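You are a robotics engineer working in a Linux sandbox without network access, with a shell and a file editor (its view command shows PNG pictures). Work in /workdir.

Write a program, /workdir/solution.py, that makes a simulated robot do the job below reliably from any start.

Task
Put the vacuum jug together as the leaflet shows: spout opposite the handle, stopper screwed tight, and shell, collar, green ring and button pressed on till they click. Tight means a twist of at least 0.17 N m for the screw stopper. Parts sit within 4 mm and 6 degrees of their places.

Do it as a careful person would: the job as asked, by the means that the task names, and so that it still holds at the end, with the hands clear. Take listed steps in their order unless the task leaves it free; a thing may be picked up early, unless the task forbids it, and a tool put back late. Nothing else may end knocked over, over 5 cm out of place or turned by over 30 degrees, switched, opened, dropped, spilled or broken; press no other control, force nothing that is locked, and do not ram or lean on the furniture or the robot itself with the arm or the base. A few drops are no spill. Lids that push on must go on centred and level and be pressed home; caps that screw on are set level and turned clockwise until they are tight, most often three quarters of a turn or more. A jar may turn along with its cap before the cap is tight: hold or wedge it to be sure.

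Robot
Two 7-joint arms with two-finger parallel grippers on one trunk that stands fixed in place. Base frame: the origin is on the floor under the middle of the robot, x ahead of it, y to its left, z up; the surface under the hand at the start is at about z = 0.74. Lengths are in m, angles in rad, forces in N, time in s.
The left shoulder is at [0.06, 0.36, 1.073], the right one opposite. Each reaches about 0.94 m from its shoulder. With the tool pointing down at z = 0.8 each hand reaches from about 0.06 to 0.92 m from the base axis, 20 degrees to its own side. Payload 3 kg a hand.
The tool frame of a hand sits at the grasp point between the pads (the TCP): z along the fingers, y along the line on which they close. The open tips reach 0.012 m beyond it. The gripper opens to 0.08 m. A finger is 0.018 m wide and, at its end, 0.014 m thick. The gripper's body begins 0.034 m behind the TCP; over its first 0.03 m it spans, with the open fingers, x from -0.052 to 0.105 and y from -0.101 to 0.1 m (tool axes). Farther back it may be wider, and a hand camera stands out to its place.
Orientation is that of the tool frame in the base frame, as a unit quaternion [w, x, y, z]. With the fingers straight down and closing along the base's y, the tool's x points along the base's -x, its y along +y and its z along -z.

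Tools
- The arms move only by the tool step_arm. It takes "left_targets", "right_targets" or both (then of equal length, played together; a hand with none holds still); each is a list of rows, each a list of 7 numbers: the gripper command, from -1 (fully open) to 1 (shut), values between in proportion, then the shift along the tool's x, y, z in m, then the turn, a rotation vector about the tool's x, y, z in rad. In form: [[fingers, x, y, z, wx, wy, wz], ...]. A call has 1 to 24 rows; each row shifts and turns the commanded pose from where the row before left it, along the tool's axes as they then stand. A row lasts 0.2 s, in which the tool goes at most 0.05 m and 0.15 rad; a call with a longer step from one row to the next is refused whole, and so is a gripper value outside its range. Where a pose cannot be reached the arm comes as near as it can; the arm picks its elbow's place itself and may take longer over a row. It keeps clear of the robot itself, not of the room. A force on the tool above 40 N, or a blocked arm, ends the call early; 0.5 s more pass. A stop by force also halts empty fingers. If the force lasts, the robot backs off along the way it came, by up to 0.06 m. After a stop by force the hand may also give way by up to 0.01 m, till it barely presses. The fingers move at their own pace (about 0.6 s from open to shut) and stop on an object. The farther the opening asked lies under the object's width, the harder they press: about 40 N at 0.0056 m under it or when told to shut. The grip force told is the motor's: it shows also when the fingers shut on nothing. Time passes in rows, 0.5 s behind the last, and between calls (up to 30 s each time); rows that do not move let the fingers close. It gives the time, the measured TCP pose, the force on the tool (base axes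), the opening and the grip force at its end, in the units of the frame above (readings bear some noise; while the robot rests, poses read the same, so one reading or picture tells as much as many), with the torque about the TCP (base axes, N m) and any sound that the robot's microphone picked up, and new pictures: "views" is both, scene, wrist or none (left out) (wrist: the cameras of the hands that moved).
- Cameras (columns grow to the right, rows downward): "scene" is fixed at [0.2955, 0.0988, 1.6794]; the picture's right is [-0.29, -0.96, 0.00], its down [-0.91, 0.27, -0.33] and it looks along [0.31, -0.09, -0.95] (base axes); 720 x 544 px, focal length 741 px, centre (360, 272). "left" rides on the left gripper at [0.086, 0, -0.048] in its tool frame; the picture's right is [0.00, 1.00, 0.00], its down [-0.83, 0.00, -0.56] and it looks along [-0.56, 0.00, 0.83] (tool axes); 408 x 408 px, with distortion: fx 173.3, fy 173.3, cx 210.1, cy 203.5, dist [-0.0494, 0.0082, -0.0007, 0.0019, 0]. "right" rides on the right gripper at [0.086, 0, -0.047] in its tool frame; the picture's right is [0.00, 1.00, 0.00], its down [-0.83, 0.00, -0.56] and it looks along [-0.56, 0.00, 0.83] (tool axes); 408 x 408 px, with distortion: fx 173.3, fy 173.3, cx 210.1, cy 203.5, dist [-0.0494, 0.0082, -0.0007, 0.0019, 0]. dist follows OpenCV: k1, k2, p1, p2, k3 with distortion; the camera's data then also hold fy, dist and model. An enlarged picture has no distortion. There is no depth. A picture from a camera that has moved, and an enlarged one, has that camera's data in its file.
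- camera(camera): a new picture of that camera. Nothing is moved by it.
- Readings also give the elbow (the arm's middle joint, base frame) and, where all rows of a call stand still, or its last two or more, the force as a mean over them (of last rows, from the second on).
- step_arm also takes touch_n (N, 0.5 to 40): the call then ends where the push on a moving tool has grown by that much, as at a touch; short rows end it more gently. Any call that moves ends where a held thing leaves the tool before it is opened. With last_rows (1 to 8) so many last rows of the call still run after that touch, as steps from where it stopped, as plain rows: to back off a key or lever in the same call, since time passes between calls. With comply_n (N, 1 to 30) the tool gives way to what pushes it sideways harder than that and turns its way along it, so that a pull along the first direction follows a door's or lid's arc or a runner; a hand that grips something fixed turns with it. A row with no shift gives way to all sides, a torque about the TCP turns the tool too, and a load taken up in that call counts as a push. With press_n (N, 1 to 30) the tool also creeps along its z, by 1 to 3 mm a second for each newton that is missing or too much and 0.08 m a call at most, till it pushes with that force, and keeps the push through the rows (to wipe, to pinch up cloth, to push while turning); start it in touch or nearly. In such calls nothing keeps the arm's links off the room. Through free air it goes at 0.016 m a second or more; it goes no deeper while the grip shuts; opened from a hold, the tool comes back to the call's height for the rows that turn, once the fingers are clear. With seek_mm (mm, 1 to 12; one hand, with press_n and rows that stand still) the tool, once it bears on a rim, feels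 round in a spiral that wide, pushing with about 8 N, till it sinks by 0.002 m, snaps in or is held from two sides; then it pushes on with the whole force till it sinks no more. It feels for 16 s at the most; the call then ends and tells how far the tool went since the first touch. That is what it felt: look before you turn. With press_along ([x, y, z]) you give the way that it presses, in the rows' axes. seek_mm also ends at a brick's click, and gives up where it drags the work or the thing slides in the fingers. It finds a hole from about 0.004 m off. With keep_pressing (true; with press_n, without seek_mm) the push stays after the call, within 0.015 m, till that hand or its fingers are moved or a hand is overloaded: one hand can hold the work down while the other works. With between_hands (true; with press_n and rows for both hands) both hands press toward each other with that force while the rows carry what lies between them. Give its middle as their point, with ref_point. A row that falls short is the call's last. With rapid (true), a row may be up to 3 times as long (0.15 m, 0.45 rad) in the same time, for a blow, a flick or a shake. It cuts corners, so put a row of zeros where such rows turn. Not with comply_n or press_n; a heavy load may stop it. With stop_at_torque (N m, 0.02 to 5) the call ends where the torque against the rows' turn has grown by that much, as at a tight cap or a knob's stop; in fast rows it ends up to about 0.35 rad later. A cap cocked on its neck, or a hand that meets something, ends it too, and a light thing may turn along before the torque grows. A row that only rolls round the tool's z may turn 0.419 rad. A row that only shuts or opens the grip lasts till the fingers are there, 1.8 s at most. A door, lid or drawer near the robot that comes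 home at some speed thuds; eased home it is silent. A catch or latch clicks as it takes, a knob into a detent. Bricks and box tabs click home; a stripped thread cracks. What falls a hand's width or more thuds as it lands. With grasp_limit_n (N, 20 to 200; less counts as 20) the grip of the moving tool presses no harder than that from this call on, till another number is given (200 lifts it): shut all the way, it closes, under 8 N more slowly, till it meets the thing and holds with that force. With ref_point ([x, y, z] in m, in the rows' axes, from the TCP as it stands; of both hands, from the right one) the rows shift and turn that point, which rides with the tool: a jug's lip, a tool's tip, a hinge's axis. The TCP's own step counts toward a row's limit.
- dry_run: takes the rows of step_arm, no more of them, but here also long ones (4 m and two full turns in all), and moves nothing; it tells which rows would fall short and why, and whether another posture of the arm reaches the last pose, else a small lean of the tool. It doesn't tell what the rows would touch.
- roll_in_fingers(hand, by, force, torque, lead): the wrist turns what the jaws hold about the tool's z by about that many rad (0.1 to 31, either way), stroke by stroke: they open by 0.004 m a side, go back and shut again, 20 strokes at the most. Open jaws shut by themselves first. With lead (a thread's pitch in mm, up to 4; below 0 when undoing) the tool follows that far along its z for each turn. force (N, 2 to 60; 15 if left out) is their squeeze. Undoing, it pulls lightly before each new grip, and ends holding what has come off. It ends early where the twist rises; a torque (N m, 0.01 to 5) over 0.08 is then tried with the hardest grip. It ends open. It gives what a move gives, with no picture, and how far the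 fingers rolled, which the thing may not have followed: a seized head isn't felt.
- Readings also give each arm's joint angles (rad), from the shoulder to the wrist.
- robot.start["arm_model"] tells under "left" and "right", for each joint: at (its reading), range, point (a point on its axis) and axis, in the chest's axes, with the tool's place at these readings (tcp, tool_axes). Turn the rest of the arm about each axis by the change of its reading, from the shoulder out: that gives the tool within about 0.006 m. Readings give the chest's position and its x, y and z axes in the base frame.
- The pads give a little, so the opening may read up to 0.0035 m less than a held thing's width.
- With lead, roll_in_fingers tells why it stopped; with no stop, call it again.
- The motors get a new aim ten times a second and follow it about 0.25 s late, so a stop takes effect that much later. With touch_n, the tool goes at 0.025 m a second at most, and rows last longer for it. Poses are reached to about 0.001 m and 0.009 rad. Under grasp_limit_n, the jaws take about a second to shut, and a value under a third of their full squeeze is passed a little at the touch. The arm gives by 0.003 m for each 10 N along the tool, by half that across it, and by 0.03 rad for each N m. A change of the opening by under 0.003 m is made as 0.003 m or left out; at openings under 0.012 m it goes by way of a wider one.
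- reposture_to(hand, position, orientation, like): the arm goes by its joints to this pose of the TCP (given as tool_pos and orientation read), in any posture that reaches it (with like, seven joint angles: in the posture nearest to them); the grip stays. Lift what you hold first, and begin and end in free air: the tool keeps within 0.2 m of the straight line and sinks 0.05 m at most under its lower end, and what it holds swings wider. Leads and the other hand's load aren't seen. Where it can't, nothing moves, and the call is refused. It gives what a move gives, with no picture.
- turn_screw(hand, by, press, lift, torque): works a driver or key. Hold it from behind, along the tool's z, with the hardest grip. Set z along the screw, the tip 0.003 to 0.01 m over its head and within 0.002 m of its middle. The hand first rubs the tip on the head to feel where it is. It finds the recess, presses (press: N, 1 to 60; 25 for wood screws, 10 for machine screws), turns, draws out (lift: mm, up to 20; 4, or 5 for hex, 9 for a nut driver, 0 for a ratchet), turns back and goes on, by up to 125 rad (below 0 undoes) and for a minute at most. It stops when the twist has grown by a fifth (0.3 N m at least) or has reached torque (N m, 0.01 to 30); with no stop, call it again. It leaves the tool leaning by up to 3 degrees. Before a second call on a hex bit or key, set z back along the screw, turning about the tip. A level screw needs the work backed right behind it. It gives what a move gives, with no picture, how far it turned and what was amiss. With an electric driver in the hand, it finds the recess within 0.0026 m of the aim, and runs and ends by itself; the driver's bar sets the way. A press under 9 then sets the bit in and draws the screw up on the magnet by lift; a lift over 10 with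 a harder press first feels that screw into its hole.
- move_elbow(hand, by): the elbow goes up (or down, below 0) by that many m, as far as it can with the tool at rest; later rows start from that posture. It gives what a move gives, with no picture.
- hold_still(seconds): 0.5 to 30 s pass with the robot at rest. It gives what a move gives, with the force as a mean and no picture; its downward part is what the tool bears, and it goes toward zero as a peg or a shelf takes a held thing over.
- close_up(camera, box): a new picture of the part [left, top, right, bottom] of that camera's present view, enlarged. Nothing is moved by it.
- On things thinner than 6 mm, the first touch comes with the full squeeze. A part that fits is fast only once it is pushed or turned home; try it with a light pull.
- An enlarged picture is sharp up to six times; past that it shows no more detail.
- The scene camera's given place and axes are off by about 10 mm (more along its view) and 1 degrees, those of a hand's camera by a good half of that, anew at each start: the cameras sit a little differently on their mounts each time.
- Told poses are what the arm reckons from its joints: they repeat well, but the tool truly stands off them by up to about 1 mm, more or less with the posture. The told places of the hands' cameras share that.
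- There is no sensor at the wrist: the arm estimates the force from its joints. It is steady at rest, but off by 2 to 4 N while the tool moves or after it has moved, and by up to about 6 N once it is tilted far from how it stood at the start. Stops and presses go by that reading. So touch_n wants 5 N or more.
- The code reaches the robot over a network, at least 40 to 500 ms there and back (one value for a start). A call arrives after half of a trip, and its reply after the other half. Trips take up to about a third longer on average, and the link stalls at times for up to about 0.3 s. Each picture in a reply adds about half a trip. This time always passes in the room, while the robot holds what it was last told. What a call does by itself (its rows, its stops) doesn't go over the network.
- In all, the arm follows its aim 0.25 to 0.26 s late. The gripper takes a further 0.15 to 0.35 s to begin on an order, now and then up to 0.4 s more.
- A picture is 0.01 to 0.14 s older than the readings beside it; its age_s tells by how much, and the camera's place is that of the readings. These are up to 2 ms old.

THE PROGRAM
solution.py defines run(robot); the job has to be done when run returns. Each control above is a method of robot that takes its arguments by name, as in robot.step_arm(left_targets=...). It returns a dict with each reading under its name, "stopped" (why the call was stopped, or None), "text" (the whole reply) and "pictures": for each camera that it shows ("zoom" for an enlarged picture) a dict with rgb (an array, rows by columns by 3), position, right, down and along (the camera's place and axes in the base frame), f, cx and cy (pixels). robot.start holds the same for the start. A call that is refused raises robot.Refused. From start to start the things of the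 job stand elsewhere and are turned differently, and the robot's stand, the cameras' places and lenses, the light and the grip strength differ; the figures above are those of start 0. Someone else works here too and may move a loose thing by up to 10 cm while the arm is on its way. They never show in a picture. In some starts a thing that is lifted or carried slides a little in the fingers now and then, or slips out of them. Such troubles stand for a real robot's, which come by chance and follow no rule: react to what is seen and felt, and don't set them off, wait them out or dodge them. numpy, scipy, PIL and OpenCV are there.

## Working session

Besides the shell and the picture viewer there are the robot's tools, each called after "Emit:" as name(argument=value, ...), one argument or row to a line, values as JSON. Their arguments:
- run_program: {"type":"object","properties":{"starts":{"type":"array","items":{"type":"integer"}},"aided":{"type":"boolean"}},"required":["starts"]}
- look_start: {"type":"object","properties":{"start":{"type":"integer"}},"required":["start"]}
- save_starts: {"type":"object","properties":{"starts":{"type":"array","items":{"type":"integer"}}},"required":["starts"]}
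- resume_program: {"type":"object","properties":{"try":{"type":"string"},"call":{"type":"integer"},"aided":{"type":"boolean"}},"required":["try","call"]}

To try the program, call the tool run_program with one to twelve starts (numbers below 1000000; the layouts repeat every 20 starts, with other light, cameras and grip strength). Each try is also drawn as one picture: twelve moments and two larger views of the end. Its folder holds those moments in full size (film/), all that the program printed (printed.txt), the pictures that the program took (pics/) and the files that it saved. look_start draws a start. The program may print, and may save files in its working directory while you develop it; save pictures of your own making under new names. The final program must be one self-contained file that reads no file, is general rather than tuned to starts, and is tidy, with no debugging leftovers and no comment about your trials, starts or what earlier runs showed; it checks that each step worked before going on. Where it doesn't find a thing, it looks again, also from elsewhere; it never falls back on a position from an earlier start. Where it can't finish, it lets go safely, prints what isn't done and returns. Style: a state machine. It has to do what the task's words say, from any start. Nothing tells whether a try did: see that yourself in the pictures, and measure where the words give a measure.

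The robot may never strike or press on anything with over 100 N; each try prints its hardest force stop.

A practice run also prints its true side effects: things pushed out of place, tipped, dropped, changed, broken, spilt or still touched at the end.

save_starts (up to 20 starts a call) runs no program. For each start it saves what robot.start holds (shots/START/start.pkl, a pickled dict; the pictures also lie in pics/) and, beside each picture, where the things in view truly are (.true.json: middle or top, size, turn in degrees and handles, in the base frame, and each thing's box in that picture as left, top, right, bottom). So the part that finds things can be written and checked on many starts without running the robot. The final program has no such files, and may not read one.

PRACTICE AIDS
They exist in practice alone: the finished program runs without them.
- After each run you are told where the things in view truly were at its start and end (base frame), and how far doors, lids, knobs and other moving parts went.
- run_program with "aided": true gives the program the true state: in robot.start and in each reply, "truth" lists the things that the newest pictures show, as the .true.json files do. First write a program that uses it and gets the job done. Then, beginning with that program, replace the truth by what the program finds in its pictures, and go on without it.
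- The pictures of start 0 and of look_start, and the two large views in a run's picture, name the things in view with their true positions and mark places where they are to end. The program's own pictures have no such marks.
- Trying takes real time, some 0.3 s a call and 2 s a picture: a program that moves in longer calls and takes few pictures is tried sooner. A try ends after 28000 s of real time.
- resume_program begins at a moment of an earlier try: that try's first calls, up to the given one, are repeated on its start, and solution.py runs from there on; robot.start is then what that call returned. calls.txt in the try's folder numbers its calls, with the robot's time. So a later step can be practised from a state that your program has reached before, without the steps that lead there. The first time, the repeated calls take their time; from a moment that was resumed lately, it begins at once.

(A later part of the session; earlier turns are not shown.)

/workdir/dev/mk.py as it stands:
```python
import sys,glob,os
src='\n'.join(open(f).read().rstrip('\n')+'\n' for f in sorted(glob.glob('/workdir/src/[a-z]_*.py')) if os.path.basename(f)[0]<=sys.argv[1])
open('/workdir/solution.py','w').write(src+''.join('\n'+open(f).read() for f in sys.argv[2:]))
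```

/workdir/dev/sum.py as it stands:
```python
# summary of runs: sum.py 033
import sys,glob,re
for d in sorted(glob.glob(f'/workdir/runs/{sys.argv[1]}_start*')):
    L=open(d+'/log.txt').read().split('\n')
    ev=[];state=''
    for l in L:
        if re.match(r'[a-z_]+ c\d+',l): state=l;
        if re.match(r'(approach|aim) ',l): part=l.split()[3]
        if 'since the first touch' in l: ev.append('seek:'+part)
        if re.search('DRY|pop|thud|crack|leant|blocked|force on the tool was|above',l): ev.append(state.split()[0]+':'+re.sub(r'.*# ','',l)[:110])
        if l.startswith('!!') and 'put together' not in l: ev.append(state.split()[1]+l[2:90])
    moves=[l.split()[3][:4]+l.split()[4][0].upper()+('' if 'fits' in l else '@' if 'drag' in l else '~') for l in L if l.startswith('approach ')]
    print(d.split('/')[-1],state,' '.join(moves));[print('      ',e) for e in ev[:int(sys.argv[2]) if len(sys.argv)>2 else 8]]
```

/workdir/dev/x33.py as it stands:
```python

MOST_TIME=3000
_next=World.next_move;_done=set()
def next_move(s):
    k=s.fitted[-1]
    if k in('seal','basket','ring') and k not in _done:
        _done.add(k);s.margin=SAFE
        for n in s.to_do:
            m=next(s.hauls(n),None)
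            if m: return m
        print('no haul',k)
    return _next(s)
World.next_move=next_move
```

```bash
cd /workdir; cat src/c_view.py src/f_find.py
```

```text
# ---------------------------------------------------------------- pictures

def box_corners(xs, ys, zs):
    return np.array(list(itertools.product(xs, ys, zs)))


class View:
    """A picture of a hand camera. Its pose follows the camera's calibration."""
    BINS = 8

    def __init__(self, picture, camera, opening):
        self.camera = camera
        axes = np.column_stack([picture["right"], picture["down"], picture["along"]])
        self.told = Pose(picture["position"], Rotation.from_matrix(axes).as_matrix())
        self.f = picture["f"]
        self.centre = np.array([picture["cx"], picture["cy"]])
        self.dist = np.array(picture.get("dist", np.zeros(5)))
        self.tone = cv2.GaussianBlur(np.sqrt(picture["rgb"].astype(np.float32) + 6), (0, 0), 0.8)
        self.faint = 0.06 + 2.0 * float(np.percentile(np.linalg.norm(self.slopes()[0], axis=2), 40))
        self.maps = {}
        self.clear = np.ones(self.tone.shape[:2], np.uint8)
        self.clear[[0, 1, -2, -1], :] = self.clear[:, [0, 1, -2, -1]] = 0
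        self.hide_gripper(opening)

    @property
    def pose(self):
        return self.told @ self.camera.fix

    @property
    def tool(self):
        return self.told @ self.camera.mount.inverse()

    def slopes(self):
        return cv2.Sobel(self.tone, -1, 1, 0) / 8, cv2.Sobel(self.tone, -1, 0, 1) / 8

    def project(self, points, pose=None):
        v = (pose or self.pose).local(points)
        xy = v[..., :2] / np.maximum(v[..., 2:], 1e-3)
        if self.dist.any():
            k1, k2, p1, p2, _ = self.dist
            x, y = xy[..., 0], xy[..., 1]
            r2 = np.minimum(x * x + y * y, 4.0)
            gain = 1 + r2 * (k1 + k2 * r2) + 2 * (p1 * y + p2 * x)
            xy = np.stack([x * gain + p2 * r2, y * gain + p1 * r2], -1)
        return xy * self.f + self.centre

    def on_plane(self, pixels, z):
        """Where the rays through these pixels meet the level plane at height z."""
        xy = (np.asarray(pixels, float).reshape(-1, 1, 2) - self.centre) / self.f
        xy = cv2.undistortPoints(xy, np.eye(3), self.dist)[:, 0]
        pose = self.pose
        rays = np.c_[xy, np.ones(len(xy))] @ pose.R.T
        return pose.p + rays * ((z - pose.p[2]) / np.minimum(rays[:, 2:], -1e-3))

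    def pixel_size(self, point):
        return max(self.pose.local(point)[2], 0.01) / self.f

    def index(self, pixels):
        """Row and column of each pixel; what lies outside falls on the masked border."""
        rows, cols = self.clear.shape
        return (np.clip(pixels[..., 1] + 0.5, 0, rows - 1).astype(np.int32),
                np.clip(pixels[..., 0] + 0.5, 0, cols - 1).astype(np.int32))

    def hide(self, points):
        """Leaves out of all matching what the convex body with these points covers."""
        pixels = np.clip(self.project(points), -4000, 4000).astype(np.int32)
        hull = cv2.convexHull(pixels)
        cv2.fillConvexPoly(self.clear, hull, 0)
        cv2.polylines(self.clear, [hull], True, 0, 5)

    def hide_gripper(self, opening):
        tool, half = self.tool, opening / 2
        for side in (-1, 1):
            tip = box_corners([-0.0095, 0.0095], [half, half + 0.016], [-0.008, 0.0125])
            root = box_corners([-0.011, 0.011], [half + 0.008, half + 0.028], [-0.036])
            self.hide(tool.place(tip * [1, side, 1]))
            self.hide(tool.place(np.vstack([tip[::2], root]) * [1, side, 1]))
        self.hide(tool.place(box_corners([-0.02, 0.022], [-0.1, 0.1], [-0.033, -0.06])))

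    def colours(self, points):
        """Hue (degrees), saturation and value at these points, and which of them are in view."""
        at = self.index(self.project(points))
        return cv2.cvtColor(self.tone[at][None] ** 2 / 261, cv2.COLOR_RGB2HSV)[0], self.clear[at] > 0

    def edge_map(self, slack):
        """How plainly an edge of each direction passes within slack pixels of each pixel."""
        slack = int(round(slack))
        if slack not in self.maps:
            right, down = self.slopes()
            across = [np.linalg.norm(float(np.cos(a)) * down - float(np.sin(a)) * right, axis=2) for a in angles(self.BINS) / 2]
            disc = cv2.getStructuringElement(cv2.MORPH_ELLIPSE, (2 * (slack // 2) + 1,) * 2)
            layers = []
            for k, strength in enumerate(across):
                excess = np.maximum(strength - across[(k + self.BINS // 2) % self.BINS] - 0.3 * self.faint, 0)
                layer = cv2.dilate(excess / (excess + 1.5 * self.faint), disc)
                layers.append((255 * cv2.GaussianBlur(layer, (0, 0), 0.3 + 0.4 * slack)).astype(np.uint8))
            self.maps[slack] = np.array(layers)
        return self.maps[slack]

    def edges_of(self, shape, pose, pixels_apart):
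        """The shape's edges in the base frame, with their pixels and directions in the picture."""
        spacing = max(pixels_apart * self.pixel_size(pose.place(shape.middle)), 0.8 * MM)
        points, tangents, numbers = shape.edges(pose.local(self.pose.p), spacing)
        pixels = self.project(pose.place(points))
        along = unit(self.project(pose.place(points + 0.1 * MM * tangents)) - pixels)
        return pose.place(points), pixels, along, numbers

    def agreement(self, shape, pose, shifts, step, pixels_apart):
        """For each shift of the shape: how well its edges show, and how much of it is in view."""
        points, _, along, _ = self.edges_of(shape, pose, pixels_apart)
        bins = np.round(np.arctan2(along[:, 1], along[:, 0]) * self.BINS / np.pi).astype(int) % self.BINS
        pixels = [self.project(points + some[:, None]) for some in np.array_split(shifts, len(shifts) // 500 + 1)]
        rows, cols = self.index(np.concatenate(pixels))
        clear = self.clear[rows, cols]
        shown = self.edge_map(step / self.pixel_size(pose.place(shape.middle)))[bins, rows, cols]
        count = clear.sum(1)
        return (shown * clear).sum(1) / 255 / np.maximum(count, 1), count / max(len(points), 1)

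    def nearest_edges(self, pixels, along, reach):
        """Distance to the likeliest edge across each model point, and how plain that edge is."""
        normals = along[:, ::-1] * [1, -1]
        offsets = np.arange(-2 * reach - 2, 2 * reach + 2.1, 0.5)
        band = 0
        for slide in (-2, 0, 2):
            at = (pixels + slide * along)[:, None] + offsets[:, None] * normals[:, None]
            band = band + cv2.remap(self.tone, at.astype(np.float32), None, cv2.INTER_CUBIC,
                                    borderMode=cv2.BORDER_REPLICATE) / 3
        slope = np.linalg.norm(np.gradient(band, 0.5, axis=1), axis=2)
        left, mid, right = slope[:, :-2], slope[:, 1:-1], slope[:, 2:]
        plain = mid / (mid + self.faint) * ((mid >= left) & (mid > right) & (mid > 0.5 * self.faint))
        best = (plain ** 2 * np.exp(-0.5 * (offsets[1:-1] / reach) ** 2)).argmax(1)
        at = np.arange(len(best)), best
        bend = np.minimum(left[at] - 2 * mid[at] + right[at], -1e-9)
        return normals, offsets[1:-1][best] + 0.25 * np.clip((left[at] - right[at]) / bend, -2, 2), plain[at]


def grid(step, reach):
    counts = np.round(np.asarray(reach) / step).astype(int)
    return np.stack(np.meshgrid(*(np.arange(-n, n + 1) for n in counts), indexing="ij"), -1).reshape(-1, 3) * step


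def agreement(views, shape, pose, shifts, step, pixels_apart):
    """Agreement over several views; a shape that is hardly in view counts for little."""
    total, weight = 0, 0.1 * len(views)
    for view in views:
        shown, share = view.agreement(shape, pose, shifts, step, pixels_apart)
        total, weight = total + shown * share, weight + share
    return total / weight


def best_match(views, shape, poses, shifts, step, pixels_apart=6):
    scores = [agreement(views, shape, pose, shifts, step, pixels_apart) for pose in poses]
    i, j = np.unravel_index(np.argmax(scores), (len(poses), len(shifts)))
    return Pose(poses[i].p + shifts[j], poses[i].R), scores[i][j]


def home_in(views, shape, pose, reach, axes=np.eye(3)):
    """Shifts the shape, by up to reach along each of the axes, to where its edges show best."""
    finest = 2 * min(view.pixel_size(pose.place(shape.middle)) for view in views)
    step = max(max(reach) / 8, finest)
    while True:
        pose, _ = best_match(views, shape, [pose], grid(step, reach) @ axes.T, step, 14)
        if step < 1.5 * finest:
            return pose
        reach, step = np.minimum(2 * step, reach), step / 2


def fit(views, shape, start, doubt, frame=None):
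    """Fits the shape's edges to the views and tells what share of them is really there.

    doubt: how far the pose may be from the start, along and about the axes of the frame.
    Every edge may lie a little wider or narrower than the model has it.
    """
    frame = frame or Pose(start.p)
    pose, twist = start, np.zeros(6)
    for reach in (3.0, 2.0, 1.5, 1.2):
        slopes, gaps, plain, groups, slop = [], [], [], [], []
        for view in views:
            points, pixels, along, numbers = view.edges_of(shape, pose, 5)
            keep = view.clear[view.index(pixels)] > 0
            if keep.sum() < 10:
                continue
            points, pixels, along = points[keep], pixels[keep], along[keep]
            normals, gap, strength = view.nearest_edges(pixels, along, reach)
            moves = [*frame.R.T, *(np.cross(axis, points - frame.p) for axis in frame.R.T)]
            slopes.append(np.array([((view.project(points + 1e-5 * move) - pixels) * normals).sum(1) / 1e-5
                                    for move in moves]).T)
            gaps.append(gap)
            plain.append(strength)
            _, group = np.unique(numbers[keep], return_inverse=True)
            groups.append(group + len(slop))
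            slop += [0.2 + 0.05 * MM / view.pixel_size(pose.place(shape.middle))] * (group.max() + 1)
        if not gaps:
            return start, 0.0
        gaps, plain = np.concatenate(gaps), np.concatenate(plain)
        design = np.hstack([np.vstack(slopes), np.eye(len(slop))[np.concatenate(groups)]])
        ridge = 1 / np.maximum(np.r_[doubt, slop], 1e-6) ** 2
        left = gaps
        for scale in (reach, reach / 2, 0.6, 0.6):
            weight = plain ** 2 / (1 + (left / scale) ** 2) ** 2 / 0.6 ** 2
            change = np.linalg.solve(design.T @ (design * weight[:, None]) + np.diag(ridge),
                                     design.T @ (weight * gaps) - ridge * np.r_[twist, np.zeros(len(slop))])
            left = gaps - design @ change
        twist += change[:6]
        pose = frame @ Pose(twist[:3], turn(twist[3:])) @ frame.inverse() @ start
    return pose, float(np.mean((plain > 0.45) * np.exp(-(left / 0.9) ** 2)))


def doubt(level, height, tilt=0.0, spin=0.0):
    return np.array([level, level, height, tilt, tilt, spin])


def turned_to_fit(views, shape, pose, reach):
    """An upright shell or collar, turned by up to reach to where its handle or spout shows."""
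    rods, step = shape.rods_alone(), max(reach / 30, 0.015)
    poses = [pose.turned(by) for by in np.arange(-reach, reach, step)]
    pose, _ = best_match(views, rods, poses, np.zeros((1, 3)), 0.03 * step, 3)
    return fit(views, rods, pose, doubt(0, 0, 0, step), pose)


def calibrate(camera, views, foot):
    """Corrects the camera's place on the hand so that all its views show the foot in one place.

    Returns that place and the number of views that agree on it.
    """
    shape = SHAPES["foot"]
    for reach, tilt in ((0.028, 0.015), (0.006, 0.004), (0.001, 0.001)):
        found = [fit([view], shape, home_in([view], shape, foot, [reach] * 3), doubt(reach, reach, tilt))
                 for view in views]
        rays = np.array([view.pose.local(pose.place(shape.middle)) for view, (pose, _) in zip(views, found)])
        weights = np.array([quality for _, quality in found]) ** 2 / (0.1 * MM + reach / 30)

        def misses(x):
            fix, middle = Pose(x[:3], turn(x[3:6])), [x[6], x[7], TABLE_Z + shape.middle[2]]
            miss = np.array([(view.told @ fix).local(middle) for view in views]) - rays
            return miss - 0.9 * (miss * unit(rays)).sum(1, keepdims=True) * unit(rays)

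        x = least_squares(lambda x: np.r_[x[:6] / 0.012, (misses(x) * weights[:, None]).ravel()],
                          np.r_[camera.fix.p, turn_of(camera.fix.R), foot.p[:2]], x_scale=MM, loss="soft_l1").x
        camera.fix, foot = Pose(x[:3], turn(x[3:6])), upright([x[6], x[7], TABLE_Z])
    return foot, sum(quality > 0.45 and np.linalg.norm(miss) < MM for (_, quality), miss in zip(found, misses(x)))

# ---------------------------------------------------------------- finding things

WORKPLACE = np.array([[0.2, -0.54], [0.86, 0.42]])
HUES = {"cushion": (21, 9), "seal": (211, 16), "ring": (128, 32), "button": (3, 9)}
SEARCH_ORDER = ["seal", "ring", "button", "cushion", "shell", "liner", "collar", "stopper", "basket"]
HANDLE_ROLL = 2.06

# How a part may lie: the tilts of its axis, each with how far from its base it is then gripped.
TIPPED = {
    "cushion": {1.571: 0.012},
    "liner": {1.571: 0.1575},
    "shell": {1.571: 0.1694},
    "seal": {1.571: 0.011, np.pi: -0.0005},
    "collar": {1.571: 0.026, np.pi: 0.01},
    "basket": {1.459: 0.068},
    "stopper": {1.571: 0.027, 1.232: 0.027, np.pi: 0.019},
    "ring": {1.571: 0.01, np.pi: -0.0035},
    "button": {1.0: 0.014, 1.571: 0.014, np.pi: 0.007},
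}


def resting(name, middle, yaw, tilt):
    """A part on the table with its axis tilted toward yaw."""
    R = turn_z(yaw) @ turn([0, tilt, 0])
    return on_table(name, Pose(middle - R @ SHAPES[name].middle, R))


def cells(area, size):
    """The middles of the squares that cover an area of the table, in rows and columns."""
    x, y = np.meshgrid(*(np.arange(low + size / 2, high + size / 2 - 1e-6, size) for low, high in area.T), indexing="ij")
    return np.stack([x, y, np.full_like(x, TABLE_Z)], -1)


def best_views(views, point, count):
    """The nearest views that show this point."""
    shown = [view for view in views if view.clear[view.index(view.project(point))]]
    return sorted(shown, key=lambda view: np.linalg.norm(view.pose.p - point))[:count]


def scan(views, shape, poses_at, area, size, step):
    """The shape's best match in each square of the area, the likeliest first."""
    found = []
    for middle in cells(area, size).reshape(-1, 3):
        near = best_views(views, middle, 4)
        if near:
            found.append(best_match(near, shape, poses_at(middle), grid(step, [size / 2, size / 2, 0]), step))
    return [pose for pose, _ in sorted(found, key=lambda match: -match[1])]


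def colour_share(views, name, pose):
    """How much of the part's top has the part's colour; for a grey part, how much has no colour."""
    shape = SHAPES[name]
    top = circle(shape.radius - 4 * MM, shape.height - MM, 5 * MM)[0]
    shares = []
    for view in views:
        hsv, seen = view.colours(pose.place(top))
        hue, slack = HUES.get(name, (0, 0))
        right = (np.abs((hsv[:, 0] - hue + 180) % 360 - 180) < slack) & (hsv[:, 1] > 0.2) if slack else hsv[:, 1] < 0.45
        shares += right[seen].tolist()
    return np.mean(shares) if shares else 0.0


def find_leaflet(views):
    area = np.array([[0.5, -0.4], [1.1, 0.4]])
    found = scan(views, LEAFLET, lambda p: [upright(p, yaw) for yaw in np.arange(-0.6, 0.61, 0.06)], area, 0.2, 0.01)
    poses = [pose.turned(by) for pose in found[:3] for by in (-0.03, 0, 0.03)]
    return best_match(views, LEAFLET, poses, grid(0.005, [0.015, 0.015, 0]), 0.006)[0]


def find_part(views, name, taken, area=WORKPLACE, step=4 * MM, base=0.0, may_lie=False):
    """The likeliest pose of a part in the area, or None.

    taken: points that other things take up. base: how high over the table the part stands.
    """
    whole, body = SHAPES[name], SHAPES[name].round_part()
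    searches = [scan(views, body, lambda p: [upright(p + base * UP)], area, 15 * step, step)]
    for tilt in [tilt for tilt in TIPPED.get(name, ()) if may_lie and tilt < 3][:1]:
        coarse = max(body.span / 8, 5 * MM)
        searches.append(scan(views, body, lambda p: [resting(name, p, yaw, tilt) for yaw in angles(24)], area, 0.17, coarse))
    rated = []
    for found in searches:
        enough = len(rated) + 12
        for pose in found:
            middle, lies = pose.place(body.middle), pose.stance == LYING
            near = best_views(views, middle, 5)
            if len(rated) == enough:
                break
            if not near or np.hypot(*(taken - middle).T[:2]).min() < 0.8 * body.radius or colour_share(near, name, pose) < 0.3:
                continue
            shape = whole if lies and name == "shell" else body
            if lies:
                poses = [resting(name, middle, bearing(pose.axis) + by, pose.tilt).turned(roll)
                         for by in np.arange(-0.15, 0.16, 0.05) for roll in (HANDLE_ROLL, -HANDLE_ROLL)]
                pose, _ = best_match(near, shape, poses, grid(0.003, [0.012, 0.012, 0]), 0.003)
            pose, quality = fit(near, shape, pose, doubt(step, 0, 0, 0.03 * lies), Pose(middle))
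            shown = agreement(near, body, pose, np.zeros((1, 3)), 0.7 * step, 3)[0]
            rated.append(((quality + shown) / 2 * min(1, len(near) / 2), pose))
    score, pose = max(rated, key=lambda match: match[0], default=(0, None))
    if score < 0.3:
        return None
    if whole.rods and pose.stance == STANDING:
        pose, _ = turned_to_fit(best_views(views, pose.place(body.middle), 5), whole, pose, np.pi)
    return pose


def find_stance(views, name, middle):
    """How a part stands, lies or leans on something near this point, by enlarged views; and how well that fits."""
    body, rated = SHAPES[name].round_part(), []
    leanings = [0.25] + [np.pi - 0.25] * (np.pi in TIPPED[name])
    for tilt in (0.0, *TIPPED[name], *leanings):
        turned, free = 0 < tilt < np.pi, tilt in leanings
        at, yaw = middle, 0.0
        for step, reach, turns in ((2.5 * MM, 0.018, angles(36)), (MM, 0.003, np.arange(-0.12, 0.13, 0.03))):
            poses = [resting(name, at, yaw + by, tilt) for by in (turns if turned else [0.0])]
            pose, _ = best_match(views, body, poses, grid(step, [reach, reach, 0]), step, 10)
            at, yaw = pose.place(body.middle), bearing(pose.axis)
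        for _ in range(1 + 2 * free):
            pose, _ = fit(views, body, pose, doubt(MM, 2 * MM * free, 0.06 * free, 0.03 * turned), Pose(at))
        qualities = [fit([view], body, home_in([view], body, pose, [2 * MM, 2 * MM, 0]),
                         doubt(0.5 * MM, 0.5 * MM, 0.01, 0.01), Pose(at))[1] for view in views]
        rated.append((pose, np.mean(qualities) - 0.1 * free))
    pose, quality = max(rated, key=lambda match: match[1])
    return turned_to_fit(views, SHAPES[name], pose, np.pi)[0] if SHAPES[name].rods else pose, quality


class TableMap:
    """Where the table is bare, and where things stand on it that are no part of the job."""
    AREA = np.array([[0.1, -0.85], [1.1, 0.6]])
    CELL = 0.005
    SLICE, TALLEST = 0.085, 0.175

    def __init__(self, views, parts, known):
        """The views must hide the known things, whose points are given."""
        self.cells = cells(self.AREA, self.CELL)
        among = np.vstack([line(a.p, b.p, 0.01) for a, b in itertools.combinations(parts, 2)])
        among[:, 2] = TABLE_Z
        plain = [self.like_table(view, among) for view in views]
        beside_known = cKDTree(known[:, :2]).query(self.cells[..., :2], distance_upper_bound=0.015)[0] < 1
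        bare, seen = self.votes(views, plain, 0.0)
        table = max(self.patches((bare > seen / 3) | beside_known, 13), key=np.sum)
        rows, cols = (np.flatnonzero(table.sum(axis) > 40) for axis in (1, 0))
        self.outline = self.cells[rows[[0, -1]], cols[[0, -1]], :2]
        whole = cv2.morphologyEx(table.astype(np.uint8), cv2.MORPH_CLOSE, np.ones((5, 5), np.uint8))
        self.room = np.minimum(cv2.distanceTransform(whole, cv2.DIST_L2, 3) * self.CELL, self.margin(self.cells))
        bare, seen = self.votes(views, plain, self.SLICE)
        self.foreign = np.zeros((0, 3))
        for patch in self.patches((bare == 0) & (seen >= 2) & ~beside_known & (self.margin(self.cells) > 0.12), 4):
            if patch.sum() > 300:
                solid = cv2.erode(cv2.dilate(patch.astype(np.uint8), np.ones((11, 11))), np.ones((9, 9)))
                wall = self.cells[solid > cv2.erode(solid, np.ones((3, 3)))][::2]
                roof = self.cells[::3, ::3][solid[::3, ::3] > 0] + self.TALLEST * UP
                self.foreign = np.vstack([self.foreign, roof, *(wall + z * UP for z in np.linspace(0.03, self.TALLEST, 8))])

    @staticmethod
    def patches(mask, least_width):
        wide = cv2.morphologyEx(mask.astype(np.uint8), cv2.MORPH_OPEN, np.ones((least_width,) * 2, np.uint8))
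        count, labels = cv2.connectedComponents(wide)
        return [labels == label for label in range(1, count)]

    @staticmethod
    def like_table(view, among):
        at = view.index(view.project(among))
        samples = view.tone[at][view.clear[at] > 0]
        if len(samples) < 50:
            return None
        ratio = np.log(view.tone / np.median(samples, axis=0))
        light = ratio.mean(2)
        tint = np.abs(ratio - light[..., None]).max(2)
        rough = np.linalg.norm(np.concatenate(view.slopes(), 2), axis=2)
        return (tint < 0.035) & (np.abs(light + 0.05) < 0.3) & (cv2.blur(rough, (3, 3)) < 2.5 * view.faint)

    def votes(self, views, plain, height):
        """For each cell: how many views show the table behind it, and how many show it at all."""
        bare = seen = 0
        for view, mask in zip(views, plain):
            if mask is not None:
                at = view.index(view.project(self.cells + height * UP))
                bare, seen = bare + (mask[at] & view.clear[at]), seen + view.clear[at]
        return bare, seen

    def margin(self, points):
        """How far inside the table's edge the points lie."""
        return np.minimum(points[..., :2] - self.outline[0], self.outline[1] - points[..., :2]).min(-1)
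```

```bash
cd /workdir; python3 dev/mk.py h dev/spy.py dev/x33.py
```

```text
(no output)
```

Emit:
run_program(
  starts=[169,173],
  aided=true,
)

```text
start 169: the program ran to its end; ended at 1086 s after 681 calls; force stops 0; side effects: none; picture: runs/078_start169/film.png
truly, at the start (base frame, m): jug foot middle [0.518, 0.146, 0.757], turned -81.0 degrees; liner cushion middle [0.669, -0.085, 0.748], turned -76.0 degrees; mirrored flask liner middle [0.649, 0.263, 0.822], turned -174.0 degrees; neck seal middle [0.455, -0.115, 0.747], turned 0.0 degrees; tea leaf basket middle [0.564, 0.042, 0.781], turned 38.0 degrees; steel jug shell middle [0.5, 0.321, 0.781], turned 175.0 degrees; spout collar middle [0.474, -0.232, 0.763], turned 158.0 degrees; screw stopper middle [0.492, 0.016, 0.762], turned -95.0 degrees; marker ring middle [0.401, 0.104, 0.745], turned -117.0 degrees; pouring button middle [0.381, -0.1, 0.751], turned 138.0 degrees; oval serving board middle [0.668, -0.41, 0.832], turned -90.0 degrees; oval serving board middle [0.726, -0.41, 0.832], turned -90.0 degrees; oval serving board middle [0.784, -0.41, 0.832], turned -90.0 degrees; board holder middle [0.754, -0.41, 0.777], turned -90.0 degrees; oval serving board middle [0.842, -0.41, 0.832], turned -90.0 degrees; jug leaflet middle [0.883, 0.066, 0.873], turned -85.0 degrees
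truly, at the end (base frame, m): jug foot middle [0.665, 0.318, 0.757], turned -172.0 degrees; steel jug shell middle [0.69, 0.316, 0.841], turned 177.0 degrees; spout collar middle [0.655, 0.318, 0.935], turned 178.0 degrees; screw stopper middle [0.665, 0.318, 0.961], turned -146.0 degrees; marker ring middle [0.665, 0.318, 0.982], turned -103.0 degrees; pouring button middle [0.665, 0.318, 0.985], turned -177.0 degrees
aim: the liner has left the fingers
aim: there is no free way for the right arm
aim: there is no free way for the right arm
Not sure: a joint was not heard to click, or has come open.
calls 681 MB 312

start 173: the program ran to its end; ended at 1161 s after 716 calls; force stops 0; side effects: none; picture: runs/078_start173/film.png
truly, at the start (base frame, m): jug foot middle [0.541, -0.097, 0.757], turned -11.0 degrees; liner cushion middle [0.589, -0.223, 0.748], turned -177.0 degrees; mirrored flask liner middle [0.664, 0.144, 0.822], turned -57.0 degrees; neck seal middle [0.537, 0.08, 0.747], turned -172.0 degrees; tea leaf basket middle [0.456, -0.281, 0.781], turned 107.0 degrees; steel jug shell middle [0.437, 0.277, 0.781], turned 26.0 degrees; spout collar middle [0.386, 0.023, 0.763], turned 177.0 degrees; screw stopper middle [0.426, -0.127, 0.762], turned 59.0 degrees; marker ring middle [0.653, -0.123, 0.745], turned -76.0 degrees; pouring button middle [0.732, -0.02, 0.751], turned -122.0 degrees; oval serving board middle [0.668, -0.46, 0.832], turned -90.0 degrees; oval serving board middle [0.726, -0.46, 0.832], turned -90.0 degrees; oval serving board middle [0.784, -0.46, 0.832], turned -90.0 degrees; board holder middle [0.754, -0.46, 0.777], turned -90.0 degrees; oval serving board middle [0.842, -0.46, 0.832],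 turned -90.0 degrees; jug leaflet middle [0.919, 0.016, 0.873], turned -78.0 degrees
truly, at the end (base frame, m): jug foot middle [0.719, -0.176, 0.757], turned -54.0 degrees; steel jug shell middle [0.73, -0.197, 0.84], turned 118.0 degrees; spout collar middle [0.714, -0.167, 0.934], turned 119.0 degrees; screw stopper middle [0.719, -0.176, 0.96], turned -4.0 degrees; marker ring middle [0.719, -0.176, 0.98], turned -59.0 degrees; pouring button middle [0.719, -0.176, 0.984], turned 177.0 degrees; oval serving board middle [0.668, -0.46, 0.832], turned -90.0 degrees
set_aside: the ring has left the fingers
aim: the ring has left the fingers
no haul ring
The jug is put together.
calls 716 MB 326
```

```bash
cd /workdir; python3 dev/sum.py 078 30; grep -n "snap\|pop" runs/078_start169/log.txt; sed -n '/left the fingers/,$p' runs/078_start169/log.txt | head -150 | cut -c1-170
```

```text
078_start169 finish c679 t1081 cushR lineL lineL shelL~ shelL sealR shelL~ collR collR collR baskL collL~ stopL ringL stopL~ buttL
       c117 aim: the liner has left the fingers
       seek:shell
       c332 aim: there is no free way for the right arm
       c357 aim: there is no free way for the right arm
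       haul:620 ['heard: pop'] z251.8 F14.1 w45.6
       haul:621 ['heard: pop', "stopped in row 3 (left hand): the force on the tool changed by as much as was asked; the c
       c679 Not sure: a joint was not heard to click, or has come open.
078_start173 finish c714 t1154 ringR~ cushR lineL buttR~ shelL~ shelL sealL shelR~ collL baskR collR~ stopR ringR ringR~ ringR buttR
       set_aside:82 ['heard: thud', 'stopped in row 19 (right hand): the held thing left the tool'] z166.4 F-0.6 w34.7
       c81 set_aside: the ring has left the fingers
       aim:553 ['heard: thud', 'stopped in row 9 (right hand): the held thing left the tool'] z254.0 F-0.2 w0.0
       c552 aim: the ring has left the fingers
       c658 no haul ring
96:      # 239 ['heard: snap'] z183.4 F22.0 w50.8
187:      # 403 ['heard: snap'] z206.2 F17.8 w58.6
261:      # 604 ['heard: snap'] z248.7 F18.7 w45.6
271:      # 620 ['heard: pop'] z251.8 F14.1 w45.6
272:      # 621 ['heard: pop', "stopped in row 3 (left hand): the force on the tool changed by as much as was asked; the commanded pose now lies on the row's line, as far along as the tool got"] z252.2 F0.9 w45.6
292:      # 672 ['heard: snap', "stopped in row 3 (left hand): the force on the tool changed by as much as was asked; the commanded pose now lies on the row's line, as far along as the tool got"] z259.4 F0.7 w26.2
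!! aim: the liner has left the fingers
recover c118 t210
survey c121 t215
locate c141 t245
    foot[520 146] cush[520 146] seal[ 455 -116] ring[400 104] butt[ 381 -100] shel[478 322]/ line[634 216] coll[ 484 -236] stop[491  15] bask[564  42]
choose c141 t245
approach c141 t245 liner left fits gap 26 lean 0.00
   measure liner [-2.3  1.2  0.6] z0.6 tilt 0.000 q 0.86 0.86 0.83 0.85 0.89 v49
   descend 35.8 short -1.1 F-0.2
   hold [-0.   0.3  0.2] [ 0. -0. -0.] w43.4 q 0.83 v50
carry c153 t292
aim c154 t292 liner left fits gap 26 lean 0.01
   measure foot [-1.6  1.9  1.1] z1.1 tilt 0.000 q 0.78 0.78 0.64 0.75 0.87 v52
insert c158 t296
   hold [-0. -0.  0.] [ 0. -0. -0.] w43.4 q 0.84 v53
   hold [-0.  0. -0.] [ 0. -0. -0.] w43.4 q 0.85 v54
   hold [-0.  0. -0.] [ 0. -0. -0.] w43.4 q 0.85 v55
   hold [-0.  0. -0.] [ 0. -0. -0.] w43.4 q 0.85 v56
   hold [-0. -0. -0.] [ 0. -0. -0.] w43.4 q 0.85 v57
   hold [-0.  0. -0.] [ 0. -0. -0.] w43.4 q 0.85 v58
   hold [-0.  0. -0.] [ 0. -0. -0.] w43.4 q 0.85 v59
   lined [ 0.6 -0.1  0.1] [-4.2  0.6]
   descend 16.4 short 0.9 F1.7
release c173 t312
   letgo calls 2 w51.4 of 44.0
inspect c175 t315
   measure liner [ 0.5  0.  -2.9] z21.1 tilt 0.001 q 0.91 0.91 0.70 0.90 0.87 v61
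choose c179 t319
approach c179 t319 shell left aside[0.44 0.31] gap 30 lean 0.77
   measure shell [-0.6  0.5  0. ] z52.5 tilt 1.571 q 0.63 0.63 0.59 0.63 0.59 v63
   descend 35.4 short -0.5 F0.5
   hold [0.3 0.5 0.7] [   6.6 -430.2    6.5] w50.8 q 0.69 v64
carry c189 t337
set_aside c190 t337 shell left aside[0.44 0.31] gap 30 lean 0.34
   UNWIND left [0.51 0.3  1.23] [ 0.46 -0.28 -0.4   1.94  0.2   1.59 -1.98]
   hold [ 2.  -0.3  6.6] [ -8.1  16.  -19.6] w50.8 q 0.65 v65
      # 199 touch z175.6 F0.3 w50.8
      # 200 touch z175.5 F1.3 w50.8
   descend 19.7 short 7.5 F1.3
   letgo calls 2 w69.7 of 52.0
choose c202 t362
approach c202 t362 shell left fits gap 24 lean 0.00
   measure shell [-0.4 -0.4  1. ] z1.0 tilt 0.000 q 0.97 0.97 0.89 0.97 0.88 v67
   descend 34.9 short -0.1 F1.5
   hold [-0.   0.3  0.1] [-0.3 -5.  -0. ] w51.5 q 0.88 0.92 0.94 v69
carry c215 t380
aim c216 t380 shell left fits gap 24 lean 0.01
   measure liner [ 0.7 -0.4 -0.9] z20.1 tilt 0.000 q 0.86 0.86 v70
sleeve c218 t386
   hold [-0.  -0.   0.4] [-0.2 -4.1 -0. ] w51.1 q 0.89 0.87 0.85 v72
   descend 130.0 short 0.1 F-0.4
   hold [ 0. -0. -0.] [-0.1  0.6  0. ] w51.1 q 0.89 0.70 0.70 v74
insert c226 t397
   hold [-0.  0. -0.] [-0.1 -0.3 -0. ] w51.1 q 0.88 0.88 0.88 v76
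   lined [-0.   0.6 -0.4] [ 1.1 -4.4]
      # 230 touch z201.5 F0.1 w51.1
      # 231 touch z200.7 F-1.5 w51.1
   descend 21.4 short 18.1 F-1.5
      # 232 ['the left tool went since the first touch: [0.0023, 0.0, -0.001]'] z184.5 F5.3 w50.8
   descend 1.9 short 1.8 F9.6
press c234 t424
      # 239 ['heard: snap'] z183.4 F22.0 w50.8
   push 6 dz -1.1 1 F13.7
   letgo calls 2 w58.8 of 52.0
inspect c242 t432
   measure shell [ 0.6 -0.2 -2.6] z16.4 tilt 0.003 q 0.81 0.81 0.76 0.80 0.88 v78
   yaw shell -93.3 d11.7 q 0.83 v79
choose c247 t436
approach c247 t436 seal right fits gap 24 lean 0.00
   measure seal [ 1.1 -0.   0.4] z0.4 tilt 0.000 q 0.97 0.97 0.87 0.97 0.90 v81
   descend 34.4 short 0.3 F0.3
   hold [-0.  -0.3  0. ] [ 2.6  1.1 -0. ] w11.9 q 0.65 v82
carry c259 t458
aim c260 t458 seal right fits gap 30 lean 0.00
   measure liner [ 2.4 -2.   0.4] z21.4 tilt 0.000 q 0.82 0.83 0.69 0.81 0.77 v84
insert c265 t466
   hold [-0.  0.  0.] [ 0.5 -0.9 -0. ] w11.9 q 0.63 v85
   hold [-0.  0. -0.] [-0.  -0.2 -0. ] w11.9 q 0.63 v86
   hold [-0. -0. -0.] [-0.1  0.2 -0. ] w11.9 q 0.62 v87
   hold [-0.  0. -0.] [-0.3 -0.3 -0. ] w11.9 q 0.65 v88
   hold [-0. -0.  0.] [0.6 1.1 0. ] w11.9 q 0.61 v89
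   lined [ 0.4 -0.  -0.2] [0.2 3.8]
   descend 10.9 short 2.3 F7.5
release c277 t479
   letgo calls 2 w19.8 of 13.2
inspect c279 t482
   measure seal [ 0.9  0.4 -2.8] z179.2 tilt 0.002 q 0.92 0.92 0.64 0.91 0.85 v91
   yaw shell -92.4 d0.9 q 0.84 v92
choose c284 t486
approach c284 t486 shell left haul[0.53 0.25] gap 30 lean 0.00
   measure seal [-1.9  1.5  0.1] z179.1 tilt 0.000 q 0.63 0.63 0.75 0.86 0.84 v94
   descend 35.4 short 0.1 F0.7
haul c292 t502
      # 295 touch z183.5 F-3.8 w51.6
      # 296 touch z183.5 F-2.9 w51.6
   descend 15.0 short 5.3 F-2.9
   letgo calls 2 w58.6 of 52.0
survey c298 t515
locate c320 t547
    foot[533 245] cush[533 245] line[533 245] shel[533 245] seal[533 245] ring[400 104] butt[ 381 -101] coll[ 484 -236] stop[492  16] bask[564  42]
choose c320 t547
approach c320 t547 collar right fits gap 30 lean 0.00
   measure collar [ 0.6  0.1 -0.8] z-0.8 tilt 0.000 q 0.85 0.85 0.58 0.85 0.81 v104
   yaw collar 159.1 d3.1 q 0.72 v105
   descend 35.4 short 0.6 F-2.3
   hold [-0.  -0.3 -0.1] [-0.5  0.6 15.8] w59.5 q 0.77 0.79 v106
carry c331 t570
aim c332 t570 collar right fits gap 30 lean 0.00
!! aim: there is no free way for the right arm
recover c332 t570
carry c334 t574
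set_aside c335 t574 collar right aside[ 0.66 -0.07] gap 30 lean 0.00
   hold [-0.  0.  0.] [-0.1  0.1 -0. ] w59.5 q 0.77 0.70 v107
      # 340 touch z36.3 F-1.1 w59.5
      # 341 touch z36.3 F-1.1 w59.5
   descend 20.1 short 6.7 F-1.1
   letgo calls 2 w67.4 of 60.0
   measure collar [-0.5 -0.6 -0. ] z-0.0 tilt 0.000 q 0.54 0.76 v108
choose c345 t589
approach c345 t589 collar right fits gap 22 lean 0.00
   measure collar [-0.1 -0.1 -1. ] z-1.0 tilt 0.000 q 0.71 0.71 0.67 0.69 0.75 v110
   yaw collar -140.1 d-0.0 q 0.89 v111
   descend 34.2 short 0.6 F-1.3
   hold [-0.  -0.2  0.2] [0.6 1.5 1.2] w58.6 q 0.73 0.74 v112
carry c356 t601
aim c357 t601 collar right fits gap 30 lean 0.00
!! aim: there is no free way for the right arm
recover c357 t601
carry c359 t605
set_aside c360 t605 collar right aside[ 0.66 -0.07] gap 30 lean 0.00
   hold [-0. -0.  0.] [-0.5 -0.4  2.1] w58.6 q 0.75 0.80 v113
      # 364 touch z45.2 F-1.3 w58.1
      # 365 touch z45.2 F-0.8 w58.1
   descend 20.4 short 15.8 F-0.8
   letgo calls 2 w67.1 of 60.0
   measure collar [ 0.6  0.3 -0. ] z-0.0 tilt 0.000 q 0.53 0.72 v114
choose c369 t616
approach c369 t616 collar right fits gap 30 lean 0.00
   UNWIND right [ 0.47 -0.18  1.23] [ 0.55 -0.35 -0.11  2.03 -0.03  1.46 -3.4 ]
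   measure collar [ 1.2  0.9 -0.6] z-0.6 tilt 0.000 q 0.70 0.70 0.69 0.69 0.76 v116
   yaw collar -121.3 d-1.3 q 0.98 v117
   descend 35.4 short 0.2 F-1.0
   hold [-0.  -0.2 -0. ] [0.4 0.4 4.3] w58.7 q 0.68 0.97 v118
carry c385 t644
aim c386 t644 collar right fits gap 30 lean 0.00
   measure seal [ 2.4 -0.8  1. ] z180.0 tilt 0.000 q 0.92 0.92 0.58 0.43 0.89 v120
insert c390 t649
   hold [-0.  0.  0.] [-0.2  1.3  0.3] w58.6 q 0.73 0.92 v121
   hold [-0.  0.  0.] [-0.  -0.1  0.1] w58.6 q 0.73 0.94 v122
   lined [0.1 0.1 0.2] [-5.1 -2.5]
```

```bash
cd /workdir; sed -n 262,300p runs/078_start169/log.txt | cut -c1-170; grep -A8 "haul" runs/075_start149/log.txt | cut -c1-170 | tail -32;  grep -B2 -A8 "^haul" runs/078_start169/log.txt | cut -c1-170 | sed -n 12,24p
```

```text
   push 6 dz -1.2 1 F13.6
   letgo calls 2 w53.6 of 47.0
inspect c607 t977
   measure ring [ 0.2 -0.1 -2.8] z234.2 tilt 0.001 q 0.92 0.92 0.92 0.92 0.94 v170
choose c611 t980
approach c611 t980 stopper left haul[0.71 0.33] gap 30 lean 0.00
   measure ring [ 0.1 -0.1  0.3] z234.3 tilt 0.000 q 0.94 0.94 0.82 0.95 0.88 v172
   descend 35.5 short 0.2 F1.7
haul c618 t989
      # 620 ['heard: pop'] z251.8 F14.1 w45.6
      # 621 ['heard: pop', "stopped in row 3 (left hand): the force on the tool changed by as much as was asked; the commanded pose now lies on the row's line, as far alo
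   descend 15.0 short 15.4 F0.9
   letgo calls 2 w58.6 of 51.2
survey c623 t999
locate c644 t1029
    foot[660 315] cush[660 315] line[660 315] shel[660 315] seal[660 315] coll[660 315] bask[660 315] stop[660 315] ring[660 315] butt[ 381 -100]
choose c644 t1029
approach c644 t1029 button left fits gap 30 lean 0.00
   measure button [-0.5  1.4  0.3] z0.3 tilt 0.000 q 0.95 0.95 0.72 0.95 0.89 v182
   descend 35.1 short -0.7 F0.4
   hold [ 0.   0.4 -0. ] [-0.2 -6.9 -0. ] w26.3 q 0.67 v183
carry c657 t1056
aim c658 t1056 button left fits gap 30 lean 0.01
   measure ring [3.8 4.  2.7] z236.7 tilt 0.000 q 0.92 0.91 0.92 0.91 0.93 v185
insert c662 t1062
   hold [ 0.  -0.1  1.2] [2.3 1.7 0. ] w26.2 q 0.71 v186
   hold [ 0.  0. -0.] [-0.3 -1.  -0. ] w26.2 q 0.71 v187
   hold [ 0. -0.  0.] [0.4 1.3 0. ] w26.2 q 0.74 v188
   hold [ 0.  0. -0.] [-0.7 -1.1 -0. ] w26.2 q 0.71 v189
   lined [-0.1  0.2 -0.3] [-2.   1.7]
      # 672 ['heard: snap', "stopped in row 3 (left hand): the force on the tool changed by as much as was asked; the commanded pose now lies on the row's line, as far al
   descend 12.9 short 2.9 F0.7
press c672 t1074
   push 1 dz 0.0 1 F0.5
   letgo calls 2 w35.2 of 28.0
inspect c675 t1077
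   measure button [ 0.2  0.1 -1.7] z234.3 tilt 0.002 q 0.73 0.75 0.80 0.73 0.96 v191
choose c679 t1081
finish c679 t1081
   descend 15.0 short 5.0 F-5.2
   letgo calls 2 w66.7 of 60.0
survey c383 t557
locate c403 t585
    foot[539 245] cush[539 245] line[539 245] shel[539 245] seal[539 245] coll[539 245] bask[539 245] ring[401 104] butt[ 380 -100] stop[491  16]
choose c403 t585
--
approach c525 t756 stopper left haul[0.62 0.31] gap 30 lean 0.00
   measure stopper [ 0.1 -0.1  0.2] z198.2 tilt 0.000 q 0.43 0.43 0.60 0.73 0.53 v156
   descend 35.1 short -0.2 F1.2
haul c532 t764
      # 535 touch z232.0 F-5.5 w50.8
      # 536 touch z231.9 F-5.0 w50.8
   descend 15.0 short 5.1 F-5.0
   letgo calls 2 w57.8 of 51.2
survey c538 t776
   UNWIND left [0.49 0.23 1.23] [ 0.26 -0.37  0.04  2.06 -0.02  1.42  0.7 ]
   UNWIND left [0.44 0.6  1.23] [-0.53 -0.34 -0.02  2.03  0.    1.46 -0.04]
locate c564 t814
--
approach c610 t902 stopper left haul[0.52 0.32] gap 30 lean 0.00
   measure stopper [-0.2  0.9  0.5] z198.5 tilt 0.000 q 0.62 0.62 0.59 0.74 0.53 v180
   descend 35.2 short 0.0 F1.5
haul c617 t912
      # 620 touch z232.1 F-5.7 w50.8
      # 621 touch z232.1 F-5.7 w50.8
   descend 15.0 short 5.6 F-5.7
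   letgo calls 2 w57.8 of 51.2
survey c623 t924
locate c643 t952
    foot[520 322] cush[520 322] line[520 322] shel[520 322] seal[520 322] coll[520 322] bask[520 322] stop[520 322] ring[520 322] butt[607 190]
choose c643 t952
--
   yaw collar -93.6 d0.4 q 0.52 v141
   descend 34.5 short 0.2 F0.9
haul c456 t744
      # 459 touch z206.8 F-5.0 w59.5
      # 460 touch z206.8 F-5.1 w59.5
   descend 15.0 short 5.2 F-5.1
   letgo calls 2 w67.4 of 60.0
survey c462 t757
locate c482 t787
    foot[624 285] cush[624 285] line[624 285] shel[624 285] seal[624 285] coll[624 285] bask[624 285] ring[401 104] butt[ 381 -100] stop[491  16]
choose c482 t787
--
```

```bash
cd /workdir; grep -l "heard: .*pop" runs/*/log.txt; grep -h "Not sure\|Not done" runs/0[4-7]*/printed.txt | sort | uniq -c; grep -l "Not sure" runs/0[4-7]*/printed.txt
```

```text
runs/027_start41/log.txt
runs/028_start42/log.txt
runs/033_start67/log.txt
runs/046_start91/log.txt
runs/078_start169/log.txt
      4 Not done: the basket is not fitted.
      5 Not done: the button is not fitted.
      1 Not done: the collar is not fitted.
      1 Not done: the liner is not fitted.
      5 Not done: the ring is not fitted.
      1 Not done: the seal is not fitted.
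      1 Not done: the shell is not fitted.
      4 Not done: the stopper is not fitted.
      1 Not sure: a joint was heard to come open.
      1 Not sure: a joint was not heard to click, or has come open.
runs/046_start91/printed.txt
runs/078_start169/printed.txt
```

```bash
cd /workdir; for r in 033_start67 046_start91; do echo == $r; grep -B9 -A6 "heard: .*pop" runs/$r/log.txt | cut -c1-200 | head -40; done
```

```text
== 033_start67
   hold [0. 0. 0.] [-0.4  0.3 -0. ] w50.6 q 0.71 v113
   lined [ 0.1 -0.3  0. ] [ 0.5 -3.5]
      # 301 touch z240.4 F-0.7 w50.6
      # 302 touch z240.4 F-0.2 w50.6
   descend 29.2 short 4.6 F-0.2
screw c302 t462
 -0.01/240.5/9 -0.02/240.3/7 -0.12/240.1/8 -0.01/240.0/10 0.03/239.8/11 0.02/239.6/10 -0.11/239.5/10   regrip w51.0 [-0.4  0.3  0.3]
 0.09/235.2/9 0.00/235.1/10 0.04/235.0/10 -0.16/234.7/12 -0.10/234.4/11 0.00/234.2/12 -0.07/234.1/10 -0.03/233.9/12 0.04/233.8/10 -0.16/233.6/10 -0.06/233.6/9 -0.01/233.4/11 0.15/233.1/11 0.03/232.7/9
 -0.12/235.4/9 -0.12/235.1/12 0.07/234.9/10 0.10/234.7/10 0.08/234.5/8 -0.08/234.2/11 0.04/234.0/9 0.03/233.8/10 -0.03/233.6/9 0.06/233.4/10 0.02/233.2/10 0.09/233.2/11 0.09/233.0/11 -0.02/232.9/7 0.0
 -0.10/234.8/12 0.35/234.7/9      # 360 ['heard: pop'] z234.3 F10.1 w50.8
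 0.15/234.5/10   regrip w50.4 [-0.4 -0.   0.1]
   push 11 dz -1.1 1 F2.0
 0.02/233.9/10 0.03/233.7/9 0.23/233.7/10 0.08/233.6/13 0.05/233.6/10 0.11/233.6/10 0.14/233.6/9 0.18/233.6/9 0.16/233.6/8 0.27/233.8/9 0.20/233.7/9 0.34/233.7/9 0.29/233.7/10 0.28/233.7/12release c39
inspect c395 t594
   measure stopper [-0.8 -0.9 -2.7] z198.3 tilt 0.002 q 0.82 0.81 0.84 0.81 0.90 v115
   yaw shell -59.8 d70.8 q 0.97 0.97 v118
== 046_start91
   hold [0. 0. 0.] [0.5 0.1 0. ] w26.5 q 0.67 v141
   hold [ 0. -0.  0.] [ 0.9 -0.7  0. ] w26.5 q 0.67 v142
   hold [ 0. -0. -0.] [-0.3  0.  -0. ] w26.5 q 0.65 v143
   lined [ 0.5 -0.  -0.1] [-3.  -2.2]
      # 483 touch z257.9 F0.5 w26.5
      # 484 touch z257.9 F0.5 w26.5
   descend 11.8 short 1.8 F0.5
press c484 t949
      # 488 ['heard: snap'] z257.3 F11.5 w26.6
      # 489 ['heard: pop'] z257.6 F2.4 w26.5
   push 5 dz -0.3 True F2.4
release c489 t955
      # 490 ['heard: snap'] z257.1 F0.8 w34.5
inspect c491 t958
   measure button [ 0.2  0.4 -2.2] z233.8 tilt 0.009 q 0.91 0.91 0.91 0.91 0.94 v145
choose c495 t963
```

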